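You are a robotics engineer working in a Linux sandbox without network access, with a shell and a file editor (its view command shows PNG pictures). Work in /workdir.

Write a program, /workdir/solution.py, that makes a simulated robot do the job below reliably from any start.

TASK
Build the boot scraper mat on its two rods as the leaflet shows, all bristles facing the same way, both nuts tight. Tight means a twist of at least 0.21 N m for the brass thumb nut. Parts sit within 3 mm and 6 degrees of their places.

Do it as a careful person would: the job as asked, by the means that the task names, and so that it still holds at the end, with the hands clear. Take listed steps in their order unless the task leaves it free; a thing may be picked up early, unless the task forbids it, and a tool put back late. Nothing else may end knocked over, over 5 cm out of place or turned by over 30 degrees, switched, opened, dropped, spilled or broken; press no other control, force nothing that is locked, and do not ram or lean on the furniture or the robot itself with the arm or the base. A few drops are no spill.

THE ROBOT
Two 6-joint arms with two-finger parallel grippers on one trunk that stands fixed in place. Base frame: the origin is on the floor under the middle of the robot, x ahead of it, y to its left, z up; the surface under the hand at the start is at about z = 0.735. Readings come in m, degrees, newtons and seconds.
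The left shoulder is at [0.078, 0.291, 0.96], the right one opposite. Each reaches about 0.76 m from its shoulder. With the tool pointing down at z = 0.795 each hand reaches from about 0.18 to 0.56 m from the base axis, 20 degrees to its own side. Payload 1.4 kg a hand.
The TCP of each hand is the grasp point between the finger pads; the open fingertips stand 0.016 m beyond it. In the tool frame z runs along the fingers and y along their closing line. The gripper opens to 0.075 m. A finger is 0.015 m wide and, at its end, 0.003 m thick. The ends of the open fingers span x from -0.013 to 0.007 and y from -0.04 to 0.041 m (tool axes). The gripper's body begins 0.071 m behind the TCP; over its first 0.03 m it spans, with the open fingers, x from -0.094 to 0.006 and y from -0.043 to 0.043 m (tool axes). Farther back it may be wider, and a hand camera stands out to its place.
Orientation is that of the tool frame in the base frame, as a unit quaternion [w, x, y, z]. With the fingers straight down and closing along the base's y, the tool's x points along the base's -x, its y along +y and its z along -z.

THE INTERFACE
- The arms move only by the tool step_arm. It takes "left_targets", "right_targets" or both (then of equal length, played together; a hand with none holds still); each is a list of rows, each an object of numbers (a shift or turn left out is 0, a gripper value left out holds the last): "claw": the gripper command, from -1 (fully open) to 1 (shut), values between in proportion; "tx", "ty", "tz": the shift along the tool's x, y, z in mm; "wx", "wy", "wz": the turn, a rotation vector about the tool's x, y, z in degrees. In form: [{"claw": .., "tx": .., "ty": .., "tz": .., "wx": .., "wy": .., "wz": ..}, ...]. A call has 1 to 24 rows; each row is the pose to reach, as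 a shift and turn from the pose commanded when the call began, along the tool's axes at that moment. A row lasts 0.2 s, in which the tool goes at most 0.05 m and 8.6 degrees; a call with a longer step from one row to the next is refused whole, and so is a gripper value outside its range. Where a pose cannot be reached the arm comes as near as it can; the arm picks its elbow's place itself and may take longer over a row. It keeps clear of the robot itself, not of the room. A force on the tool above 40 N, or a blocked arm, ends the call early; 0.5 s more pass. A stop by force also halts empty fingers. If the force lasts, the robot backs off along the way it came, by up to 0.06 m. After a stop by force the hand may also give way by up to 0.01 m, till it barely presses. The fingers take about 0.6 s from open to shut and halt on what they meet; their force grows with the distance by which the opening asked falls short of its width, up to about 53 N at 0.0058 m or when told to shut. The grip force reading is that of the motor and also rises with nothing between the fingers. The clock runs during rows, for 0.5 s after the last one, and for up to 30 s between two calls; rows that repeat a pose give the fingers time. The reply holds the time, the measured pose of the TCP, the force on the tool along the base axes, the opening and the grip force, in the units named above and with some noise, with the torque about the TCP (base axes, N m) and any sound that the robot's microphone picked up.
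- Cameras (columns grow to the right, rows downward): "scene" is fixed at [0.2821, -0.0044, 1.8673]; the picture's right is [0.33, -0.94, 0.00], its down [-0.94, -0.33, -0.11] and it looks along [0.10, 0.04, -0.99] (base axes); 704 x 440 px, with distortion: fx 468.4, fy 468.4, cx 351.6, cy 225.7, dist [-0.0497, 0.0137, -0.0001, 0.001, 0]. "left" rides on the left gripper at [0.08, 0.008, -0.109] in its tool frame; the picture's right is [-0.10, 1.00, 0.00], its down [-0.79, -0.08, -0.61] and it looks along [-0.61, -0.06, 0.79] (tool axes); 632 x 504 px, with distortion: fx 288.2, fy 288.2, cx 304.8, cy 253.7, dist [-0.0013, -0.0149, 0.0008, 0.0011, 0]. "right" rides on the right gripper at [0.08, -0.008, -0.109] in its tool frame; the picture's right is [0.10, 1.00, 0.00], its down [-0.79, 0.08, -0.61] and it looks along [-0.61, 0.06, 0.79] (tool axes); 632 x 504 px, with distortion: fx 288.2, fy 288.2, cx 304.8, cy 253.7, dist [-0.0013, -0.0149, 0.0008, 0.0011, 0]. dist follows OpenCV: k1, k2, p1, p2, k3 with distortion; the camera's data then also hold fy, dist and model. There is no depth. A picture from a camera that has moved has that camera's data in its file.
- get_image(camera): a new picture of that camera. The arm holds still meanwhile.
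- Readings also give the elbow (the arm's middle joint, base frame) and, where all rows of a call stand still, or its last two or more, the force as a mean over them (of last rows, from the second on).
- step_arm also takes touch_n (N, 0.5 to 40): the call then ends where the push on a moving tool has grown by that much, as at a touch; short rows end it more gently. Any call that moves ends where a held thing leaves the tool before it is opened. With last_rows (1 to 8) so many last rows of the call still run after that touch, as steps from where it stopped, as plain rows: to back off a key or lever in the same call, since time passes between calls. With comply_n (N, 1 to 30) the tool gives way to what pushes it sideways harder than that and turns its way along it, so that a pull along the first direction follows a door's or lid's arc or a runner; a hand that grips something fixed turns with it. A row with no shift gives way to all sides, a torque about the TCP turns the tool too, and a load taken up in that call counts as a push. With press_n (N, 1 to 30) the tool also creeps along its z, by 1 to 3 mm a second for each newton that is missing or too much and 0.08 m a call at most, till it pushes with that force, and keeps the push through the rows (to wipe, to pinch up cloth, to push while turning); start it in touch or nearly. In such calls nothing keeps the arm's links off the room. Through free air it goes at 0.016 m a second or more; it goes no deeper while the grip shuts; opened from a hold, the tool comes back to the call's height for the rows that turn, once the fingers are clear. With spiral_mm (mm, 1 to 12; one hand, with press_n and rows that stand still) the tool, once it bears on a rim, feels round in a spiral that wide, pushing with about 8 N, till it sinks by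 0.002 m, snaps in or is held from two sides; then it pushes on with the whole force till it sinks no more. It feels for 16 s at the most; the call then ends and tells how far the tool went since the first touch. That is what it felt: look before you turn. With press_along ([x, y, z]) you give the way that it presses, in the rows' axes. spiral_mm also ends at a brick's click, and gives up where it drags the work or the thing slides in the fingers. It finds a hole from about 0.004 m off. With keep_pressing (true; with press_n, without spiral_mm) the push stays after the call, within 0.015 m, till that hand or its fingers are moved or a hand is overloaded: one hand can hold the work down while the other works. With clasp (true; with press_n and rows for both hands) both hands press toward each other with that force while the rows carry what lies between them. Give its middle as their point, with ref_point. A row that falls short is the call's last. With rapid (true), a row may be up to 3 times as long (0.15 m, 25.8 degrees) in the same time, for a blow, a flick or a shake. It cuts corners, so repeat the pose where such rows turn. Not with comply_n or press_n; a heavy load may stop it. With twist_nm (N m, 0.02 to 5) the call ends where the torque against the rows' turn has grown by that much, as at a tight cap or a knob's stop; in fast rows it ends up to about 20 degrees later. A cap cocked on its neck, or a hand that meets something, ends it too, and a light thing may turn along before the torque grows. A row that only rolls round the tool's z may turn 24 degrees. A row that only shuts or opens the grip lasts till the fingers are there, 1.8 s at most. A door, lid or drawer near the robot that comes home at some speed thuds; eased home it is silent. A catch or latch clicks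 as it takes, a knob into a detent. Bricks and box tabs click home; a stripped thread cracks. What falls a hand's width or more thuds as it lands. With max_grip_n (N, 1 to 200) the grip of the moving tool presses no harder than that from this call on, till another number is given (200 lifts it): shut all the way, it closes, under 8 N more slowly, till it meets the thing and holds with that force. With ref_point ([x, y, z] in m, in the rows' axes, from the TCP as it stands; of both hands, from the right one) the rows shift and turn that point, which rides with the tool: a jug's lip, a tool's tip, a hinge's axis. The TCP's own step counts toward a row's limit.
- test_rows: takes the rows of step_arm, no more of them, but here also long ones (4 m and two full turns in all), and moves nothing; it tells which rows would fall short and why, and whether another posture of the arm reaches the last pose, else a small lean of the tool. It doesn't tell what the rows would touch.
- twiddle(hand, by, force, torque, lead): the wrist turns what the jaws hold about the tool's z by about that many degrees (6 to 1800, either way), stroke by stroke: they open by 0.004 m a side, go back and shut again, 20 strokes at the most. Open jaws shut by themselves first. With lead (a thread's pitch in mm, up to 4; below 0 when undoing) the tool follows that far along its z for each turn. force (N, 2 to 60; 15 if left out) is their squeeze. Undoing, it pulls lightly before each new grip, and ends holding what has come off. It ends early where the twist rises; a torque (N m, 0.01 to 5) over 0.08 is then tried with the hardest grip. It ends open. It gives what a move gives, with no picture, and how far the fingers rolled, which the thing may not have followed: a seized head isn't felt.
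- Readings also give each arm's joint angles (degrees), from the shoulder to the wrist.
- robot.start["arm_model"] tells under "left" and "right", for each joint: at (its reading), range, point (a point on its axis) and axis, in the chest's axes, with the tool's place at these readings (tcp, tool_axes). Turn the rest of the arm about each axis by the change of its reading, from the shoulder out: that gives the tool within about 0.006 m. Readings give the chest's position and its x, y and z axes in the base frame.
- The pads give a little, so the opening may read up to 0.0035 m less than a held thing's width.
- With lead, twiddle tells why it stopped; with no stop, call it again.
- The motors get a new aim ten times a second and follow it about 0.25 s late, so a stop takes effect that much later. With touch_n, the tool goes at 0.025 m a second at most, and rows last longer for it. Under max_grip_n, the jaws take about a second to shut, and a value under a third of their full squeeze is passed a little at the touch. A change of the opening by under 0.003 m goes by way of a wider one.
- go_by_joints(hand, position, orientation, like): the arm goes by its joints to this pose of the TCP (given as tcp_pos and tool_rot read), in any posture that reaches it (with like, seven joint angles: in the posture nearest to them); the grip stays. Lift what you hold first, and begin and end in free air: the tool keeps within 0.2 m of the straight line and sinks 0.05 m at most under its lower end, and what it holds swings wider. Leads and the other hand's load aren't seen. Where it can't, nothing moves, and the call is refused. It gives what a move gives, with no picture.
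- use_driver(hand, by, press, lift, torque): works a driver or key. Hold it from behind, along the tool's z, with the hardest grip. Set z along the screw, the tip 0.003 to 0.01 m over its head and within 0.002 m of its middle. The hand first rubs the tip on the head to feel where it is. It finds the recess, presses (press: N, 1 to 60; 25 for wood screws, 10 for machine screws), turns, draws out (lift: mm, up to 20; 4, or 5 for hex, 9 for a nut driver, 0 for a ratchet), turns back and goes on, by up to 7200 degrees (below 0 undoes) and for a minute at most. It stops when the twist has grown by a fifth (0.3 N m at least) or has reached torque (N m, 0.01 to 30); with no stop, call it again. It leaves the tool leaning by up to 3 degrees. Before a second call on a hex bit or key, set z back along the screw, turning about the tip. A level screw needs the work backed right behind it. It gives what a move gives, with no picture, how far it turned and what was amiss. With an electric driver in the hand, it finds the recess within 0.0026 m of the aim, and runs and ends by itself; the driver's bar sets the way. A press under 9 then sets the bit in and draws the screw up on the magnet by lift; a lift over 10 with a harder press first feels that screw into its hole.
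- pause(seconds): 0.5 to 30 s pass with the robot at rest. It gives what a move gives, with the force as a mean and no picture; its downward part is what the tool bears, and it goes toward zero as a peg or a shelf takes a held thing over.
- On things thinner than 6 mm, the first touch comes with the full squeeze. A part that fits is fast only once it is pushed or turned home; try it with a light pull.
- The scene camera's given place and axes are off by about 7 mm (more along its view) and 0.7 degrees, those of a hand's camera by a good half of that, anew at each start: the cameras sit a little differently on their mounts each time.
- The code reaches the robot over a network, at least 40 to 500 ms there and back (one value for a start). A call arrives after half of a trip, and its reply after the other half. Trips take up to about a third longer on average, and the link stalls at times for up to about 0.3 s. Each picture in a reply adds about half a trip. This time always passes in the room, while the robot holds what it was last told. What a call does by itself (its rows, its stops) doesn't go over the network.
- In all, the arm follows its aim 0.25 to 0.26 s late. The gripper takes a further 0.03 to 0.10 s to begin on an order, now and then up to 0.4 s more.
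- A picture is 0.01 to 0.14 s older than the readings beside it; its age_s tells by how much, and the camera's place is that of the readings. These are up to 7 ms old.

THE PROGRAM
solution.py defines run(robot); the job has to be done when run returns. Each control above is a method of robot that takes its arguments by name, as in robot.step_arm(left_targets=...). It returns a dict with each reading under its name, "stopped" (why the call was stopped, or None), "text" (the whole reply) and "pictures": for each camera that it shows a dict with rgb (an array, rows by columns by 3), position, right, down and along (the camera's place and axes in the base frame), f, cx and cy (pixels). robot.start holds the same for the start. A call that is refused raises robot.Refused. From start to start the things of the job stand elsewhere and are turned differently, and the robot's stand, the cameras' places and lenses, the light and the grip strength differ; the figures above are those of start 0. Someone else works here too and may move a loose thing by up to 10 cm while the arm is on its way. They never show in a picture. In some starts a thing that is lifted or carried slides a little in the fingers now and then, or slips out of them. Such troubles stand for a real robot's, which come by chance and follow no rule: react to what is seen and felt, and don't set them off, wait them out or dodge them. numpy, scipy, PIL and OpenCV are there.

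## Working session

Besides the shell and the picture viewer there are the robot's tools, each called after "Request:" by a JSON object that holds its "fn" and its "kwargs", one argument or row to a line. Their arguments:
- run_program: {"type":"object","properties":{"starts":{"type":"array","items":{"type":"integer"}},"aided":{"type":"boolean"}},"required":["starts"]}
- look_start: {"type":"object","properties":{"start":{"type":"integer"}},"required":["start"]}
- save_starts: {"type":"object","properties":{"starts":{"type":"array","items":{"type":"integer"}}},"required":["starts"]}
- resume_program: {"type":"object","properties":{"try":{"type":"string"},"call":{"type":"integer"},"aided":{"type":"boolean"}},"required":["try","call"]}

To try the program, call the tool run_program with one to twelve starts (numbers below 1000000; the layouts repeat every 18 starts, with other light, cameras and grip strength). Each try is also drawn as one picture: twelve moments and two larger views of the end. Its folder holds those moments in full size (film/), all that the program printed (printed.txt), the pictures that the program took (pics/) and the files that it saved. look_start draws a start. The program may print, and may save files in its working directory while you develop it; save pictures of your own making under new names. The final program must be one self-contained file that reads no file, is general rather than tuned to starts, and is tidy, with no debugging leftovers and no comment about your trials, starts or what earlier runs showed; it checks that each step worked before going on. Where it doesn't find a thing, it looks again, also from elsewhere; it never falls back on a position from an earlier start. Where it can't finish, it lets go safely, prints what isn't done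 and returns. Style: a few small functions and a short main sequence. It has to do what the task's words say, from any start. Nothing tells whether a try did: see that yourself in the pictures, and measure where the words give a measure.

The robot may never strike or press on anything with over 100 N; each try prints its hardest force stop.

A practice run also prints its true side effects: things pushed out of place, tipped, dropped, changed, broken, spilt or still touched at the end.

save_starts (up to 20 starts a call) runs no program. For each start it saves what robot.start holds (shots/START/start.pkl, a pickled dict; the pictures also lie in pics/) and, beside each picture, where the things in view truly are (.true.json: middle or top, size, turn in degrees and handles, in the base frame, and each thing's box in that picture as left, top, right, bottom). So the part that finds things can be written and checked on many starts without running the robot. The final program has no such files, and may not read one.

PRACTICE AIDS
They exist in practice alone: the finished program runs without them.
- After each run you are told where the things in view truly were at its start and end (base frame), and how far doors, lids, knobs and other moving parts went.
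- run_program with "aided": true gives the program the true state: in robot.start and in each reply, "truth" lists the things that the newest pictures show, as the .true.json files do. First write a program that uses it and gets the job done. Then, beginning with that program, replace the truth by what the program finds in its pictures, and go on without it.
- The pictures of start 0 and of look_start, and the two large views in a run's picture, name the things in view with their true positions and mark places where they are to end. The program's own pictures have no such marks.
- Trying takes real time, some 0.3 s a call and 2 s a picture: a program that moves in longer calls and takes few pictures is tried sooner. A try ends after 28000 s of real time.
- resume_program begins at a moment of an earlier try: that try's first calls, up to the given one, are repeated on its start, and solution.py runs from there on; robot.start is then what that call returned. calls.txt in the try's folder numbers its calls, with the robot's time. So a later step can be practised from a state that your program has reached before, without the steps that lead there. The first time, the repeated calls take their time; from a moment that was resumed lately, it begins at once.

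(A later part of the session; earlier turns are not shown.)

View /workdir/tmp/m0.png

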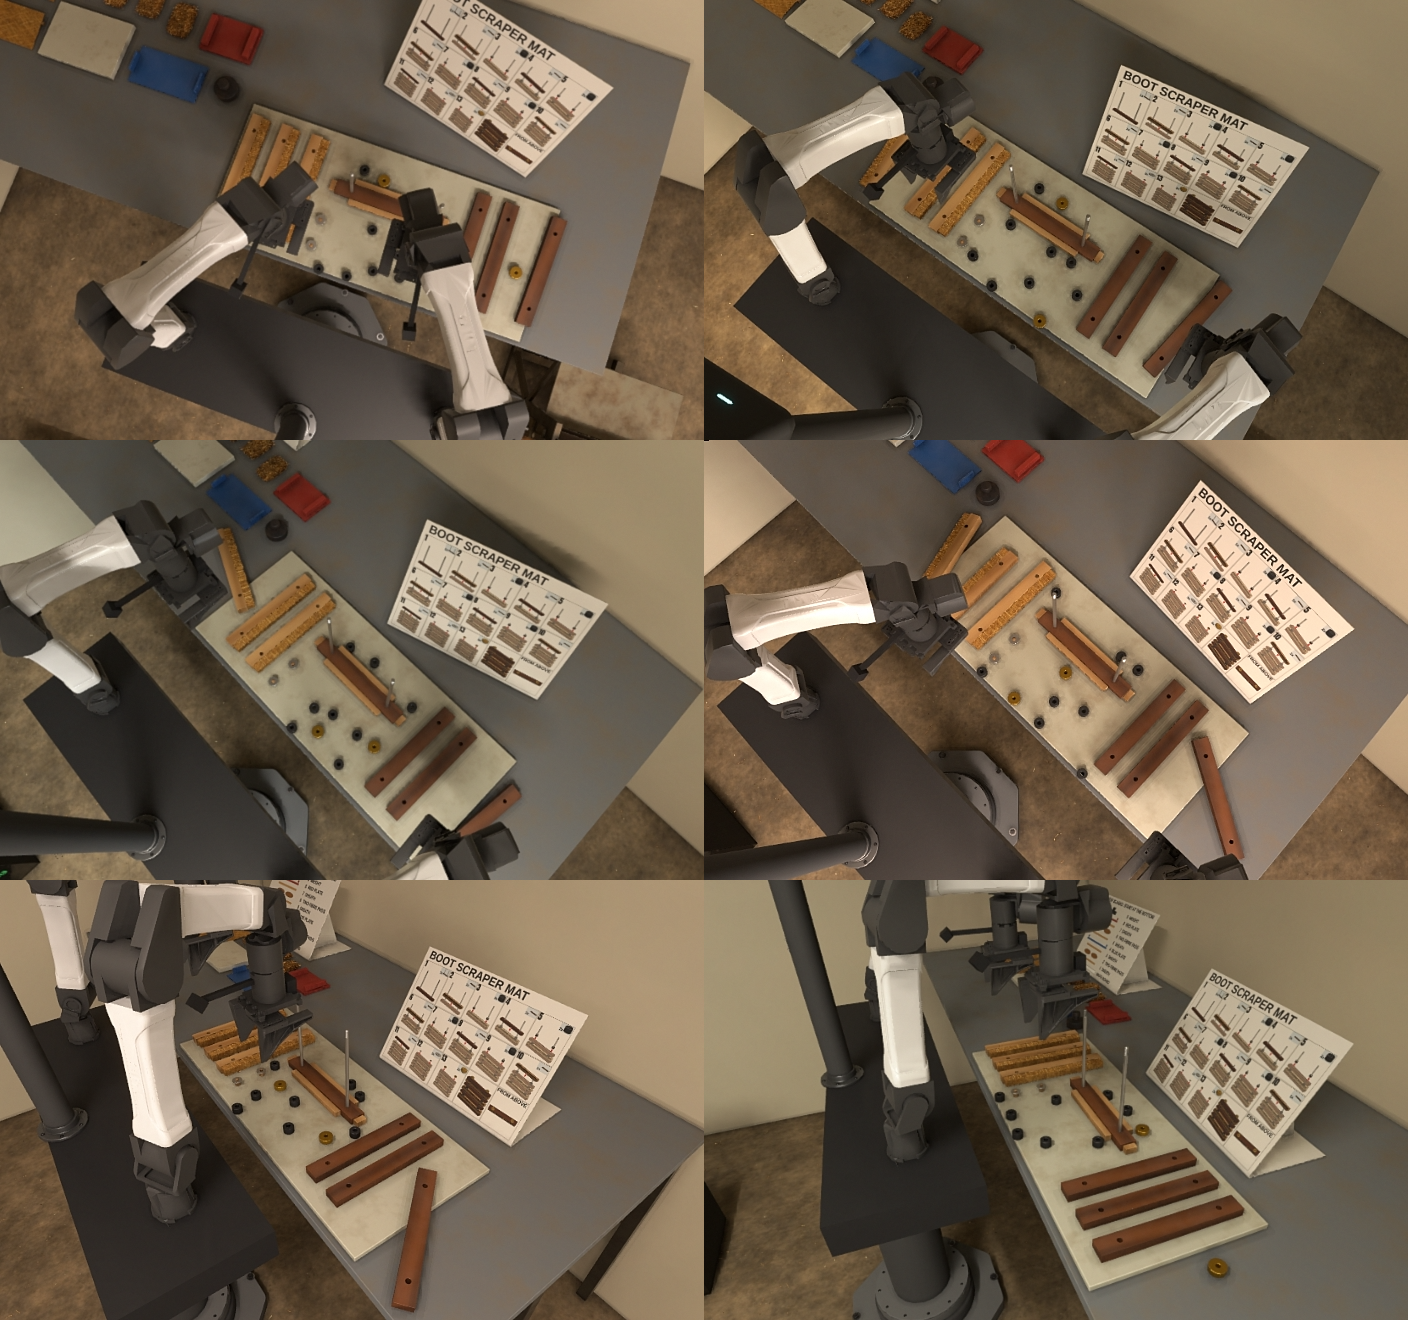

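View /workdir/tmp/m1.png

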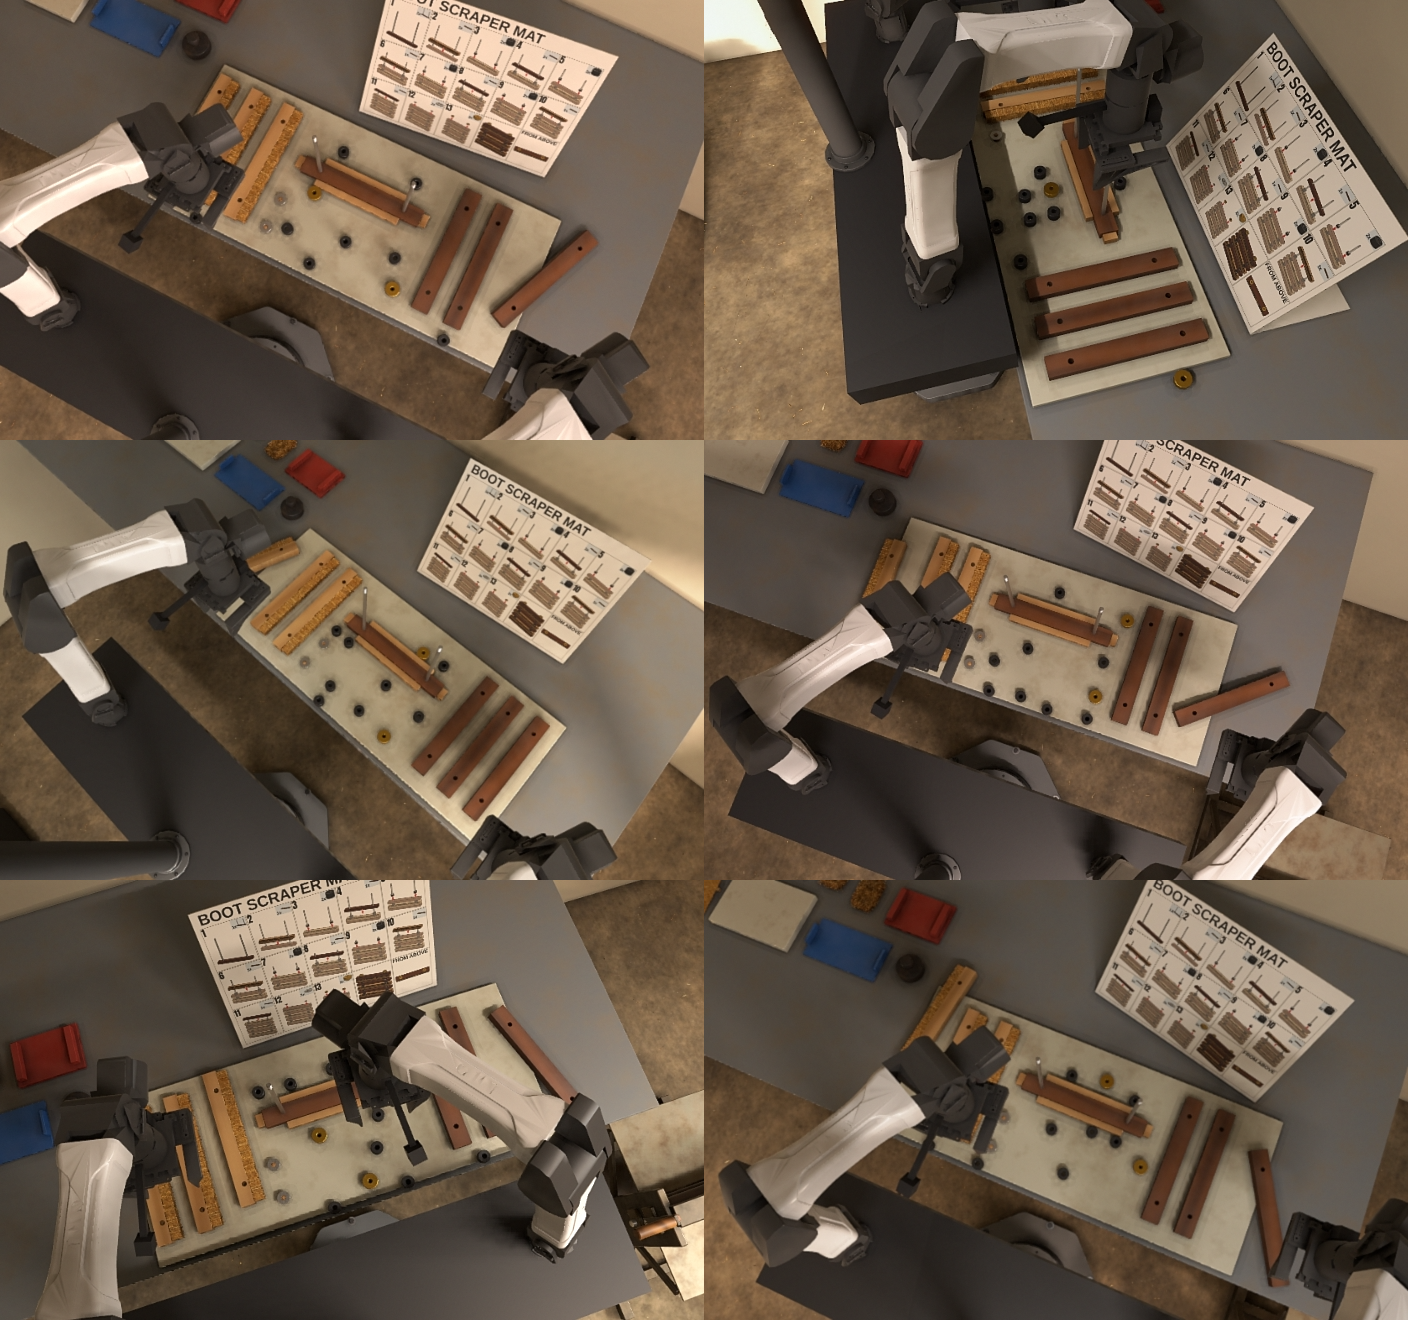

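View /workdir/tmp/m2.png

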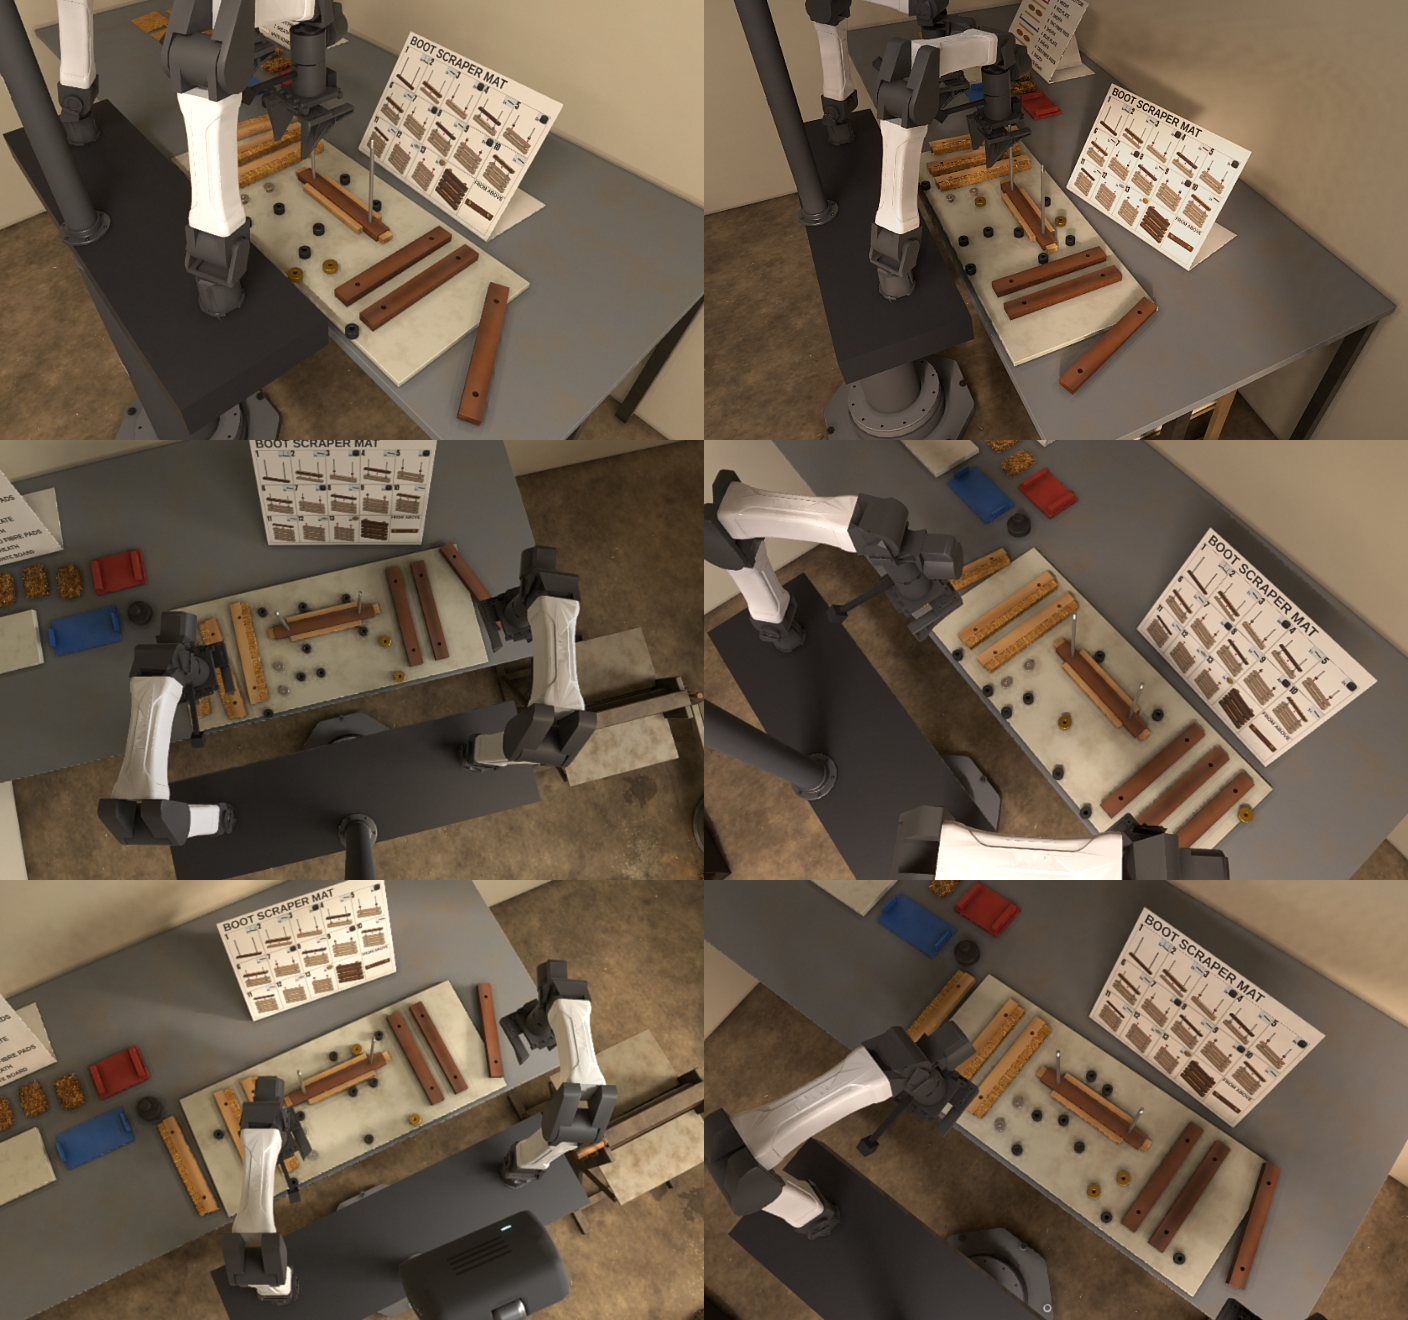

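```bash
cd /workdir; python3 -c "
import pickle,numpy as np
for s in range(18):
    d=pickle.load(open(f'shots/{s}/start.pkl','rb'))
    p=d['pictures']
    print(s,d['left_tcp_pos'],d['right_tcp_pos'],d['chest position'],p['scene']['position'],p['scene']['f'],p['scene']['rgb'].shape,p['left']['f'],p['left']['rgb'].shape,p['left']['cx'],p['left']['cy'],p['left']['dist'],p['left']['model'],p['scene']['model'])
"
```

```text
0 [0.2934, 0.161, 0.9779] [0.317, -0.1066, 0.9784] [0.0001, -0.0002, 0.96] [ 0.2821 -0.0044  1.8673] 468.4 (440, 704, 3) 288.2 (504, 632, 3) 304.8 253.7 [-0.0013 -0.0149  0.0008  0.0011  0.    ] radial radial
1 [0.3354, 0.2073, 0.978] [0.2967, -0.4099, 0.9749] [0.0001, 0.0001, 0.9599] [ 0.1602 -0.2044  1.8583] 490.2 (440, 704, 3) 288.2 (504, 632, 3) 304.8 253.7 [-0.0013 -0.0149  0.0008  0.0011  0.    ] radial radial
2 [0.3037, 0.2532, 1.0253] [0.2894, -0.421, 0.976] [-0.0001, 0.0, 0.96] [ 0.2496 -0.2874  1.881 ] 486.2 (440, 704, 3) 288.2 (504, 632, 3) 304.8 253.7 [-0.0013 -0.0149  0.0008  0.0011  0.    ] radial radial
3 [0.297, 0.1498, 0.9782] [0.282, -0.4342, 0.975] [0.0, 0.0002, 0.96] [ 0.2974 -0.214   1.9253] 511.4 (440, 704, 3) 288.2 (504, 632, 3) 304.8 253.7 [-0.0013 -0.0149  0.0008  0.0011  0.    ] radial radial
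4 [0.2955, 0.1548, 1.0306] [0.2985, -0.1448, 0.9775] [0.0001, -0.0, 0.9602] [ 0.0153 -0.8248  1.4499] 470.3 (440, 704, 3) 288.2 (504, 632, 3) 304.8 253.7 [-0.0013 -0.0149  0.0008  0.0011  0.    ] radial radial
5 [0.3145, 0.1097, 0.9786] [0.3109, -0.2424, 1.0232] [-0.0, -0.0001, 0.9599] [ 0.0726 -0.9838  1.3771] 473.4 (440, 704, 3) 288.2 (504, 632, 3) 304.8 253.7 [-0.0013 -0.0149  0.0008  0.0011  0.    ] radial radial
6 [0.3095, 0.1226, 0.9787] [0.2645, -0.4574, 1.0135] [-0.0, -0.0001, 0.96] [ 0.2397 -0.2038  1.8895] 562.2 (440, 704, 3) 288.2 (504, 632, 3) 304.8 253.7 [-0.0013 -0.0149  0.0008  0.0011  0.    ] radial radial
7 [0.2713, 0.0324, 0.9786] [0.3296, -0.2158, 0.9779] [0.0001, -0.0, 0.9601] [ 0.1537 -0.7033  1.6436] 570.2 (440, 704, 3) 288.2 (504, 632, 3) 304.8 253.7 [-0.0013 -0.0149  0.0008  0.0011  0.    ] radial radial
8 [0.3313, 0.2167, 0.9784] [0.2798, -0.4329, 1.0045] [-0.0001, 0.0001, 0.96] [ 0.2248 -0.2415  1.8074] 479.6 (440, 704, 3) 288.2 (504, 632, 3) 304.8 253.7 [-0.0013 -0.0149  0.0008  0.0011  0.    ] radial radial
9 [0.3078, 0.1263, 0.9786] [0.2724, -0.4479, 1.0039] [0.0, -0.0001, 0.9602] [ 0.2474 -0.1365  1.9114] 530.2 (440, 704, 3) 288.2 (504, 632, 3) 304.8 253.7 [-0.0013 -0.0149  0.0008  0.0011  0.    ] radial radial
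10 [0.3145, 0.2417, 0.9779] [0.3203, -0.096, 0.9782] [0.0, 0.0002, 0.9601] [0.1518 0.0126 1.8353] 570.2 (440, 704, 3) 288.2 (504, 632, 3) 304.8 253.7 [-0.0013 -0.0149  0.0008  0.0011  0.    ] radial radial
11 [0.2872, 0.1673, 1.0155] [0.2912, -0.4143, 0.9756] [0.0002, 0.0, 0.9598] [ 0.2267 -0.0457  1.8552] 539.6 (440, 704, 3) 288.2 (504, 632, 3) 304.8 253.7 [-0.0013 -0.0149  0.0008  0.0011  0.    ] radial radial
12 [0.3185, 0.1028, 0.9804] [0.2945, -0.1578, 0.9779] [-0.0002, 0.0002, 0.9601] [-0.1485 -0.8633  1.5109] 561.3 (440, 704, 3) 288.2 (504, 632, 3) 304.8 253.7 [-0.0013 -0.0149  0.0008  0.0011  0.    ] radial radial
13 [0.2529, 0.0986, 1.0049] [0.3169, -0.1021, 0.9779] [-0.0001, 0.0, 0.96] [-0.0195 -1.1253  1.6638] 570.2 (440, 704, 3) 288.2 (504, 632, 3) 304.8 253.7 [-0.0013 -0.0149  0.0008  0.0011  0.    ] radial radial
14 [0.326, 0.2243, 0.9776] [0.2877, -0.4238, 0.9751] [0.0001, -0.0, 0.9599] [ 0.2225 -0.0505  1.9048] 447.3 (440, 704, 3) 288.2 (504, 632, 3) 304.8 253.7 [-0.0013 -0.0149  0.0008  0.0011  0.    ] radial radial
15 [0.2642, 0.0765, 1.011] [0.2311, -0.4948, 1.0271] [0.0, -0.0002, 0.9601] [ 0.1944 -0.4451  1.8292] 518.5 (440, 704, 3) 288.2 (504, 632, 3) 304.8 253.7 [-0.0013 -0.0149  0.0008  0.0011  0.    ] radial radial
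16 [0.2903, 0.1637, 0.9784] [0.2796, -0.4432, 0.9758] [0.0001, 0.0, 0.9601] [0.0969 0.1273 2.2114] 570.2 (440, 704, 3) 288.2 (504, 632, 3) 304.8 253.7 [-0.0013 -0.0149  0.0008  0.0011  0.    ] radial radial
17 [0.3264, 0.2208, 0.9774] [0.2932, -0.4168, 0.9759] [-0.0001, 0.0001, 0.96] [ 0.2861 -0.1037  1.8764] 520.5 (440, 704, 3) 288.2 (504, 632, 3) 304.8 253.7 [-0.0013 -0.0149  0.0008  0.0011  0.    ] radial radial
```

```bash
cd /workdir; cat > tmp/kin.py <<'EOF'
import numpy as np, pickle, cv2
from scipy.spatial.transform import Rotation as Rot
def fk(model, q):
    R=np.eye(3); t=np.zeros(3)
    pts=[]
    for a0,p,ax,qi in zip(model['at'],model['point'],model['axis'],q):
        p=np.array(p); ax=np.array(ax)
        pts.append(R@p+t)
        if not ax.any(): continue
        Ri=Rot.from_rotvec(ax/np.linalg.norm(ax)*np.radians(qi-a0)).as_matrix()
        t=R@(p-Ri@p)+t; R=R@Ri
    return R@np.array(model['tcp'])+t+[0,0,.96], R@np.array(model['tool_axes']).T, np.array(pts)+[0,0,.96]
def ray(p,u,v):
    K=np.array([[p['f'],0,p['cx']],[0,p['fy'],p['cy']],[0,0,1]])
    x,y=cv2.undistortPoints(np.array([[[u,v]]],float),K,np.array(p['dist'],float))[0,0]
    return np.array(p['right'])*x+np.array(p['down'])*y+np.array(p['along'])
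def hit(p,u,v,z):
    d=ray(p,u,v); return np.array(p['position'])+d*(z-p['position'][2])/d[2]
if __name__=='__main__':
    s=pickle.load(open('shots/0/start.pkl','rb'))
    p=s['pictures']['scene']
    print(hit(p,385,85,.735),hit(p,527,177,.735))
    for z in (.9,.95,1.0): print(hit(p,613,88,z))
    print(hit(p,254,104,.747),hit(p,561,210,.747),hit(p,521,340,.747))
    for h in ('left','right'):
        print(h,fk(s['arm_model'][h],[0,0,0,90,0,90,0]))
EOF
python3 tmp/kin.py
```

```text
[0.762349   0.07684639 0.735     ] [ 0.65698305 -0.331783    0.735     ]
[ 0.85650712 -0.40559642  0.9       ]
[ 0.82681586 -0.38485846  0.95      ]
[ 0.7971246  -0.36412051  1.        ]
[0.60208625 0.3673209  0.747     ] [ 0.60310049 -0.43134628  0.747     ] [ 0.27411452 -0.43182295  0.747     ]
left (array([0.56538269, 0.29995436, 1.2398828 ]), array([[-1.20610173e-04,  3.45449049e-05,  1.00002248e+00],
       [ 3.98347938e-05,  1.00000776e+00, -1.43786186e-05],
       [-1.00002496e+00,  5.43195809e-05, -1.27970264e-04]]), array([[0.06      , 0.3       , 0.9191    ],
       [0.07994593, 0.29999931, 0.96      ],
       [0.07994593, 0.29999931, 0.96      ],
       [0.08004771, 0.29994171, 1.22402234],
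       [0.32506116, 0.29994618, 1.28399483],
       [0.39904769, 0.29998816, 1.32340411],
       [0.43436251, 0.29999672, 1.28392597]]))
right (array([ 0.56528376, -0.29991068,  1.23986744]), array([[-1.19279822e-04, -5.00780803e-05,  1.00003031e+00],
       [-1.18263535e-04,  1.00001674e+00,  1.08273671e-04],
       [-1.00004454e+00, -3.19381193e-05, -1.28810504e-04]]), array([[ 0.06      , -0.3       ,  0.9191    ],
       [ 0.08002622, -0.29997697,  0.96      ],
       [ 0.08002622, -0.29997697,  0.96      ],
       [ 0.08000253, -0.30000059,  1.22402712],
       [ 0.32501724, -0.29995294,  1.28393366],
       [ 0.39893901, -0.29993378,  1.32343558],
       [ 0.43431953, -0.29998867,  1.28388123]]))
```

```bash
cd /workdir; cat > solution.py <<'EOF'
import numpy as np, time
from scipy.spatial.transform import Rotation as Rot
def quat(R):
    x,y,z,w=Rot.from_matrix(R).as_quat(); return [float(w),float(x),float(y),float(z)]
def frame(z,y):
    z=np.array(z,float); z/=np.linalg.norm(z); y=np.array(y,float); y-=z*(y@z); y/=np.linalg.norm(y)
    return np.c_[np.cross(y,z),y,z]
def run(robot):
    print([a for a in dir(robot) if not a.startswith('_')])
    import inspect
    for n in ('step_arm','get_image','go_by_joints','twiddle','pause','test_rows'):
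        print(n, getattr(robot,n).__doc__)
    r=robot.step_arm(left_targets=[{'tz':-20}],right_targets=[{'tz':-30}])
    print(r['text'], list(r['pictures']), list(r))
    r=robot.go_by_joints(hand='left',position=[0.25,0.45,1.02],orientation=quat(frame([0,0,-1],[0,1,0])))
    print(r['text'])
    a=np.array([0.762,0.077,0.735]); b=np.array([0.657,-0.332,0.735])
    e=(a-b)/np.linalg.norm(a-b); n=np.array([e[1],-e[0],0]); up=n*0.42+np.array([0,0,.907]); nn=n*.907-np.array([0,0,.42])
    for hh in (0.24,0.16,0.09):
      for f in (0.15,0.5,0.85):
        c=a+(b-a)*f+up*hh
        z=nn+np.array([0,0,-0.35]); z/=np.linalg.norm(z)
        R=frame(z,e)
        p=c-nn*0.075+np.array([0,0,0.045])
        try:
            r=robot.go_by_joints(hand='right',position=[float(v) for v in p+[-.05,0,.06]],orientation=quat(R))
            r=robot.go_by_joints(hand='right',position=[float(v) for v in p],orientation=quat(R))
            print(p,r['text'])
            r=robot.get_image(camera='right')
        except robot.Refused as ex: print('refused',p,ex)
    print(r['text'])
EOF
```

```text
(no output)
```

Request:
{"fn": "run_program", "kwargs": {
  "starts": [0],
  "aided": true
}}

```text
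start 0: the program ran to its end; ended at 14 s after 17 calls; force stops 0; side effects: none; picture: runs/002_start0/film.png
truly, at the start (base frame, m): coir bristle bar middle [0.441, 0.174, 0.758], turned 0.0 degrees; black spacer middle [0.369, -0.096, 0.755], turned -55.0 degrees; black spacer middle [0.405, -0.018, 0.755], turned 128.0 degrees; dark wooden slat middle [0.442, -0.245, 0.756], turned 0.0 degrees; black spacer middle [0.319, -0.116, 0.755], turned 42.0 degrees; black spacer middle [0.278, -0.261, 0.755], turned -95.0 degrees; coir bristle bar middle [0.441, 0.251, 0.758], turned 0.0 degrees; black spacer middle [0.313, -0.051, 0.755], turned -15.0 degrees; black spacer middle [0.275, 0.071, 0.755], turned -69.0 degrees; dark wooden slat middle [0.442, -0.315, 0.756], turned 0.0 degrees; black spacer middle [0.536, 0.048, 0.755], turned 137.0 degrees; black spacer middle [0.281, 0.003, 0.755], turned 103.0 degrees; coir bristle bar middle [0.441, 0.328, 0.758], turned 0.0 degrees; dark wooden slat middle [0.447, -0.429, 0.756], turned 178.0 degrees; wide washer middle [0.321, 0.107, 0.76], turned 90.0 degrees; wide washer middle [0.386, 0.107, 0.76], turned 90.0 degrees
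truly, at the end (base frame, m): coir bristle bar middle [0.441, 0.174, 0.758], turned 0.0 degrees; black spacer middle [0.369, -0.096, 0.755], turned -55.0 degrees; black spacer middle [0.405, -0.018, 0.755], turned 128.0 degrees; dark wooden slat middle [0.442, -0.245, 0.756], turned 0.0 degrees; black spacer middle [0.319, -0.116, 0.755], turned 42.0 degrees; black spacer middle [0.278, -0.261, 0.755], turned -95.0 degrees; coir bristle bar middle [0.441, 0.251, 0.758], turned 0.0 degrees; black spacer middle [0.313, -0.051, 0.755], turned -15.0 degrees; black spacer middle [0.275, 0.071, 0.755], turned -69.0 degrees; dark wooden slat middle [0.442, -0.315, 0.756], turned 0.0 degrees; black spacer middle [0.536, 0.048, 0.755], turned 137.0 degrees; black spacer middle [0.281, 0.003, 0.755], turned 103.0 degrees; coir bristle bar middle [0.441, 0.328, 0.758], turned 0.0 degrees; dark wooden slat middle [0.447, -0.429, 0.756], turned 178.0 degrees; wide washer middle [0.321, 0.107, 0.76], turned 90.0 degrees; wide washer middle [0.386, 0.107, 0.76], turned 90.0 degrees
used [0.74545091 0.01585514 0.95662   ] it found no way there; nothing moved
refused [ 0.70870091 -0.12729486  0.95662   ] it found no way there; nothing moved
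[ 0.67195091 -0.27044486  0.95662   ] t: 6.8
left_tcp_pos: [0.2527, 0.4525, 1.019]
left_tool_rot: [-0.001, 0.0, 1.0, 0.004]
left_contact_force: [-0.4, 0.1, 0.5]
left_moment: [-0.02, -0.04, 0.03]
left_grip_width: 0.075
left_grasp_force: 0.1
left_joint angles: [-32.6, 2.4, 0.0, 93.2, 84.2, 90.4, -32.6]
left_elbow: [0.0844, 0.3153, 1.2214]
right_tcp_pos: [0.6685, -0.269, 0.9547]
right_tool_rot: [0.412, 0.115, 0.902, -0.055]
right_contact_force: [-2.0, -0.3, -0.2]
right_moment: [-0.03, 0.0, -0.04]
right_grip_width: 0.0748
right_grasp_force: 0.1
right_joint angles: [6.2, 46.5, 0.0, 56.0, 30.4, 105.8, 13.8]
right_elbow: [0.2707, -0.277, 1.1434]
chest position: [0.0001, -0.0002, 0.96]
chest axes: [[1.0, 0.0, 0.0], [0.0, 1.0, 0.0], [0.0, 0.0, 1.0]]
refused [0.71697434 0.02316576 0.89313   ] it found no way there; nothing moved
[ 0.68022434 -0.11998424  0.89313   ] t: 10.2
left_tcp_pos: [0.2525, 0.4523, 1.019]
left_tool_rot: [-0.001, 0.0, 1.0, 0.004]
left_contact_force: [0.4, 1.1, -0.4]
left_moment: [0.01, -0.02, 0.0]
left_grip_width: 0.075
left_grasp_force: 0.0
left_joint angles: [-32.6, 2.4, 0.0, 93.3, 84.2, 90.3, -32.6]
left_elbow: [0.0844, 0.3153, 1.2214]
right_tcp_pos: [0.6805, -0.1187, 0.8977]
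right_tool_rot: [0.42, 0.118, 0.898, -0.052]
right_contact_force: [-3.1, -1.9, -0.8]
right_moment: [0.0, -0.03, -0.01]
right_grip_width: 0.0748
right_grasp_force: 0.0
right_joint angles: [21.4, 65.6, 0.0, 33.1, 37.3, 116.7, 25.4]
right_elbow: [0.302, -0.2029, 1.0702]
chest position: [0.0001, -0.0002, 0.96]
chest axes: [[1.0, 0.0, 0.0], [0.0, 1.0, 0.0], [0.0, 0.0, 1.0]]
[ 0.64347434 -0.26313424  0.89313   ] t: 13.5
left_tcp_pos: [0.2524, 0.4522, 1.019]
left_tool_rot: [-0.001, 0.0, 1.0, 0.003]
left_contact_force: [0.8, 0.1, -0.3]
left_moment: [-0.02, -0.02, -0.01]
left_grip_width: 0.075
left_grasp_force: 0.0
left_joint angles: [-32.6, 2.4, 0.0, 93.3, 84.2, 90.3, -32.6]
left_elbow: [0.0844, 0.3153, 1.2214]
right_tcp_pos: [0.6394, -0.262, 0.8929]
right_tool_rot: [0.413, 0.117, 0.902, -0.055]
right_contact_force: [-2.0, -0.6, -0.1]
right_moment: [0.0, 0.02, -0.03]
right_grip_width: 0.0748
right_grasp_force: 0.0
right_joint angles: [7.4, 41.3, 0.0, 79.3, 12.5, 106.7, 14.9]
right_elbow: [0.251, -0.2716, 1.1568]
chest position: [0.0001, -0.0002, 0.96]
chest axes: [[1.0, 0.0, 0.0], [0.0, 1.0, 0.0], [0.0, 0.0, 1.0]]
taken
```

```bash
cd /workdir; ls -R runs | head -60; head -50 runs/002_start0/printed.txt; cat runs/002_start0/calls.txt
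```

```text
runs:
002_start0

runs/002_start0:
calls.txt
film
film.png
pics
printed.txt
solution.py

runs/002_start0/film:
00_0s.png
01_0s.png
02_6s.png
03_6s.png
04_6s.png
05_6s.png
06_12s.png
07_12s.png
08_12s.png
09_12s.png
10_14s.png
11_14s.png

runs/002_start0/pics:
000_left.json
000_left.png
000_right.json
000_right.png
000_scene.json
000_scene.png
011_right.json
011_right.png
015_right.json
015_right.png
019_right.json
019_right.png
['Refused', 'start']
step_arm None
get_image None
go_by_joints None
twiddle None
pause None
test_rows None
t: 0.9
left_tcp_pos: [0.2925, 0.1619, 0.9956]
left_tool_rot: [0.002, 0.001, 1.0, 0.002]
left_contact_force: [-0.4, 0.3, -1.1]
left_moment: [0.02, -0.02, 0.01]
left_grip_width: 0.075
left_grasp_force: 0.1
left_joint angles: [26.7, 8.1, 0.0, 92.4, 79.5, 90.3, 26.6]
left_elbow: [0.1096, 0.2734, 1.221]
right_tcp_pos: [0.3147, -0.108, 1.009]
right_tool_rot: [0.004, -0.004, 1.0, -0.001]
right_contact_force: [-1.9, -0.8, -1.1]
right_moment: [0.01, -0.03, 0.01]
right_grip_width: 0.0748
right_grasp_force: 0.0
right_joint angles: [32.9, 18.7, 0.0, 76.0, 84.9, 90.3, 32.6]
right_elbow: [0.1491, -0.2407, 1.2103]
left joints allow a turn about the tool's z of: [150.0, -90.0]
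right joints allow a turn about the tool's z of: [80.0, -160.0]
chest position: [0.0001, -0.0002, 0.96]
chest axes: [[1.0, 0.0, 0.0], [0.0, 1.0, 0.0], [0.0, 0.0, 1.0]] [] ['stopped', 'text', 't', 'left_tcp_pos', 'left_tool_rot', 'left_contact_force', 'left_moment', 'left_grip_width', 'left_grasp_force', 'left_joint angles', 'left_elbow', 'right_tcp_pos', 'right_tool_rot', 'right_contact_force', 'right_moment', 'right_grip_width', 'right_grasp_force', 'right_joint angles', 'right_elbow', "left joints allow a turn about the tool's z of", "right joints allow a turn about the tool's z of", 'chest position', 'chest axes', 'truth', 'pictures']
t: 2.7
left_tcp_pos: [0.2526, 0.4529, 1.0191]
left_tool_rot: [-0.001, 0.0, 1.0, 0.004]
left_contact_force: [1.2, 0.5, 0.9]
left_moment: [-0.01, -0.02, 0.02]
left_grip_width: 0.075
left_grasp_force: 0.2
left_joint angles: [-32.6, 2.4, 0.0, 93.2, 84.2, 90.5, -32.6]
left_elbow: [0.0844, 0.3153, 1.2214]
right_tcp_pos: [0.3149, -0.1078, 1.0091]
right_tool_rot: [0.004, -0.004, 1.0, 0.0]
right_contact_force: [-0.5, -0.6, -0.6]
right_moment: [0.01, 0.04, 0.01]
right_grip_width: 0.0748
right_grasp_force: 0.1
right_joint angles: [32.9, 18.7, 0.0, 76.0, 84.9, 90.3, 32.6]
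right_elbow: [0.1491, -0.2407, 1.2103]
chest position: [0.0001, -0.0002, 0.96]
chest axes: [[1.0, 0.0001, 0.0], [-0.0001, 1.0, 0.0], [0.0, 0.0, 1.0]]
refused [0.77799556 0.00750016 1.02918   ] it found no way there; nothing moved
refused [ 0.74124556 -0.13564984  1.02918   ] it found no way there; nothing moved
refused [ 0.70449556 -0.27879984  1.02918   ] it found no way there; nothing moved
1 0.9 s step_arm
2 2.7 s go_by_joints
3 5.7 s go_by_joints
4 6.8 s go_by_joints
5 7.2 s get_image
6 8.9 s go_by_joints
7 10.2 s go_by_joints
8 10.5 s get_image
9 12.3 s go_by_joints
10 13.5 s go_by_joints
11 13.8 s get_image
```

View /workdir/runs/002_start0/film.png

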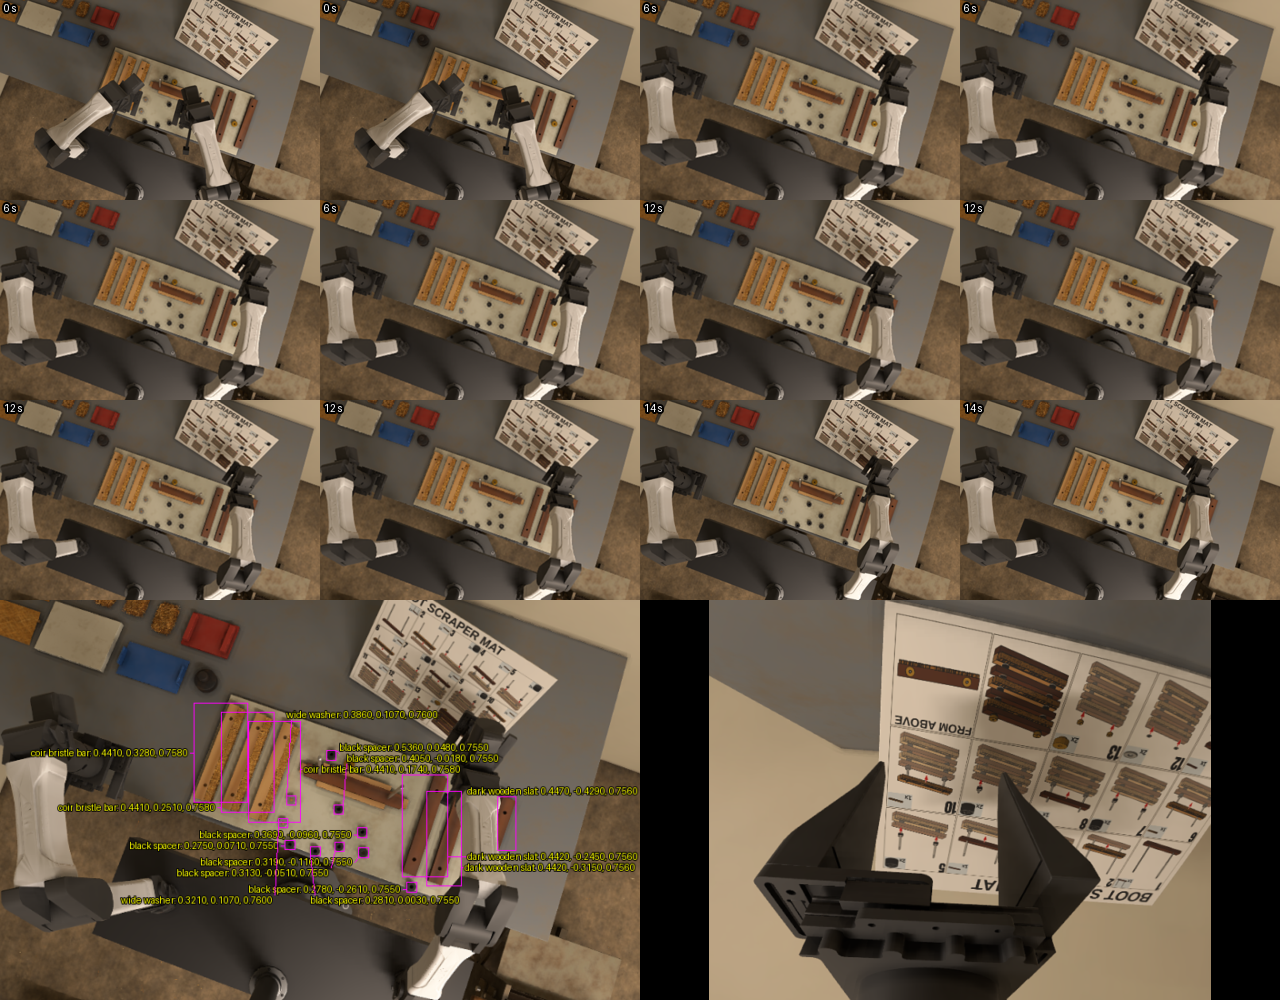

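```bash
cd /workdir; python3 -c "
from PIL import Image
for n in ('011','015','019'):
    im=Image.open(f'runs/002_start0/pics/{n}_right.png').rotate(180).crop((0,170,632,504)).resize((632*5//2,334*5//2),Image.LANCZOS); im.save(f'tmp/l{n}.png')
"
```

```text
(no output)
```

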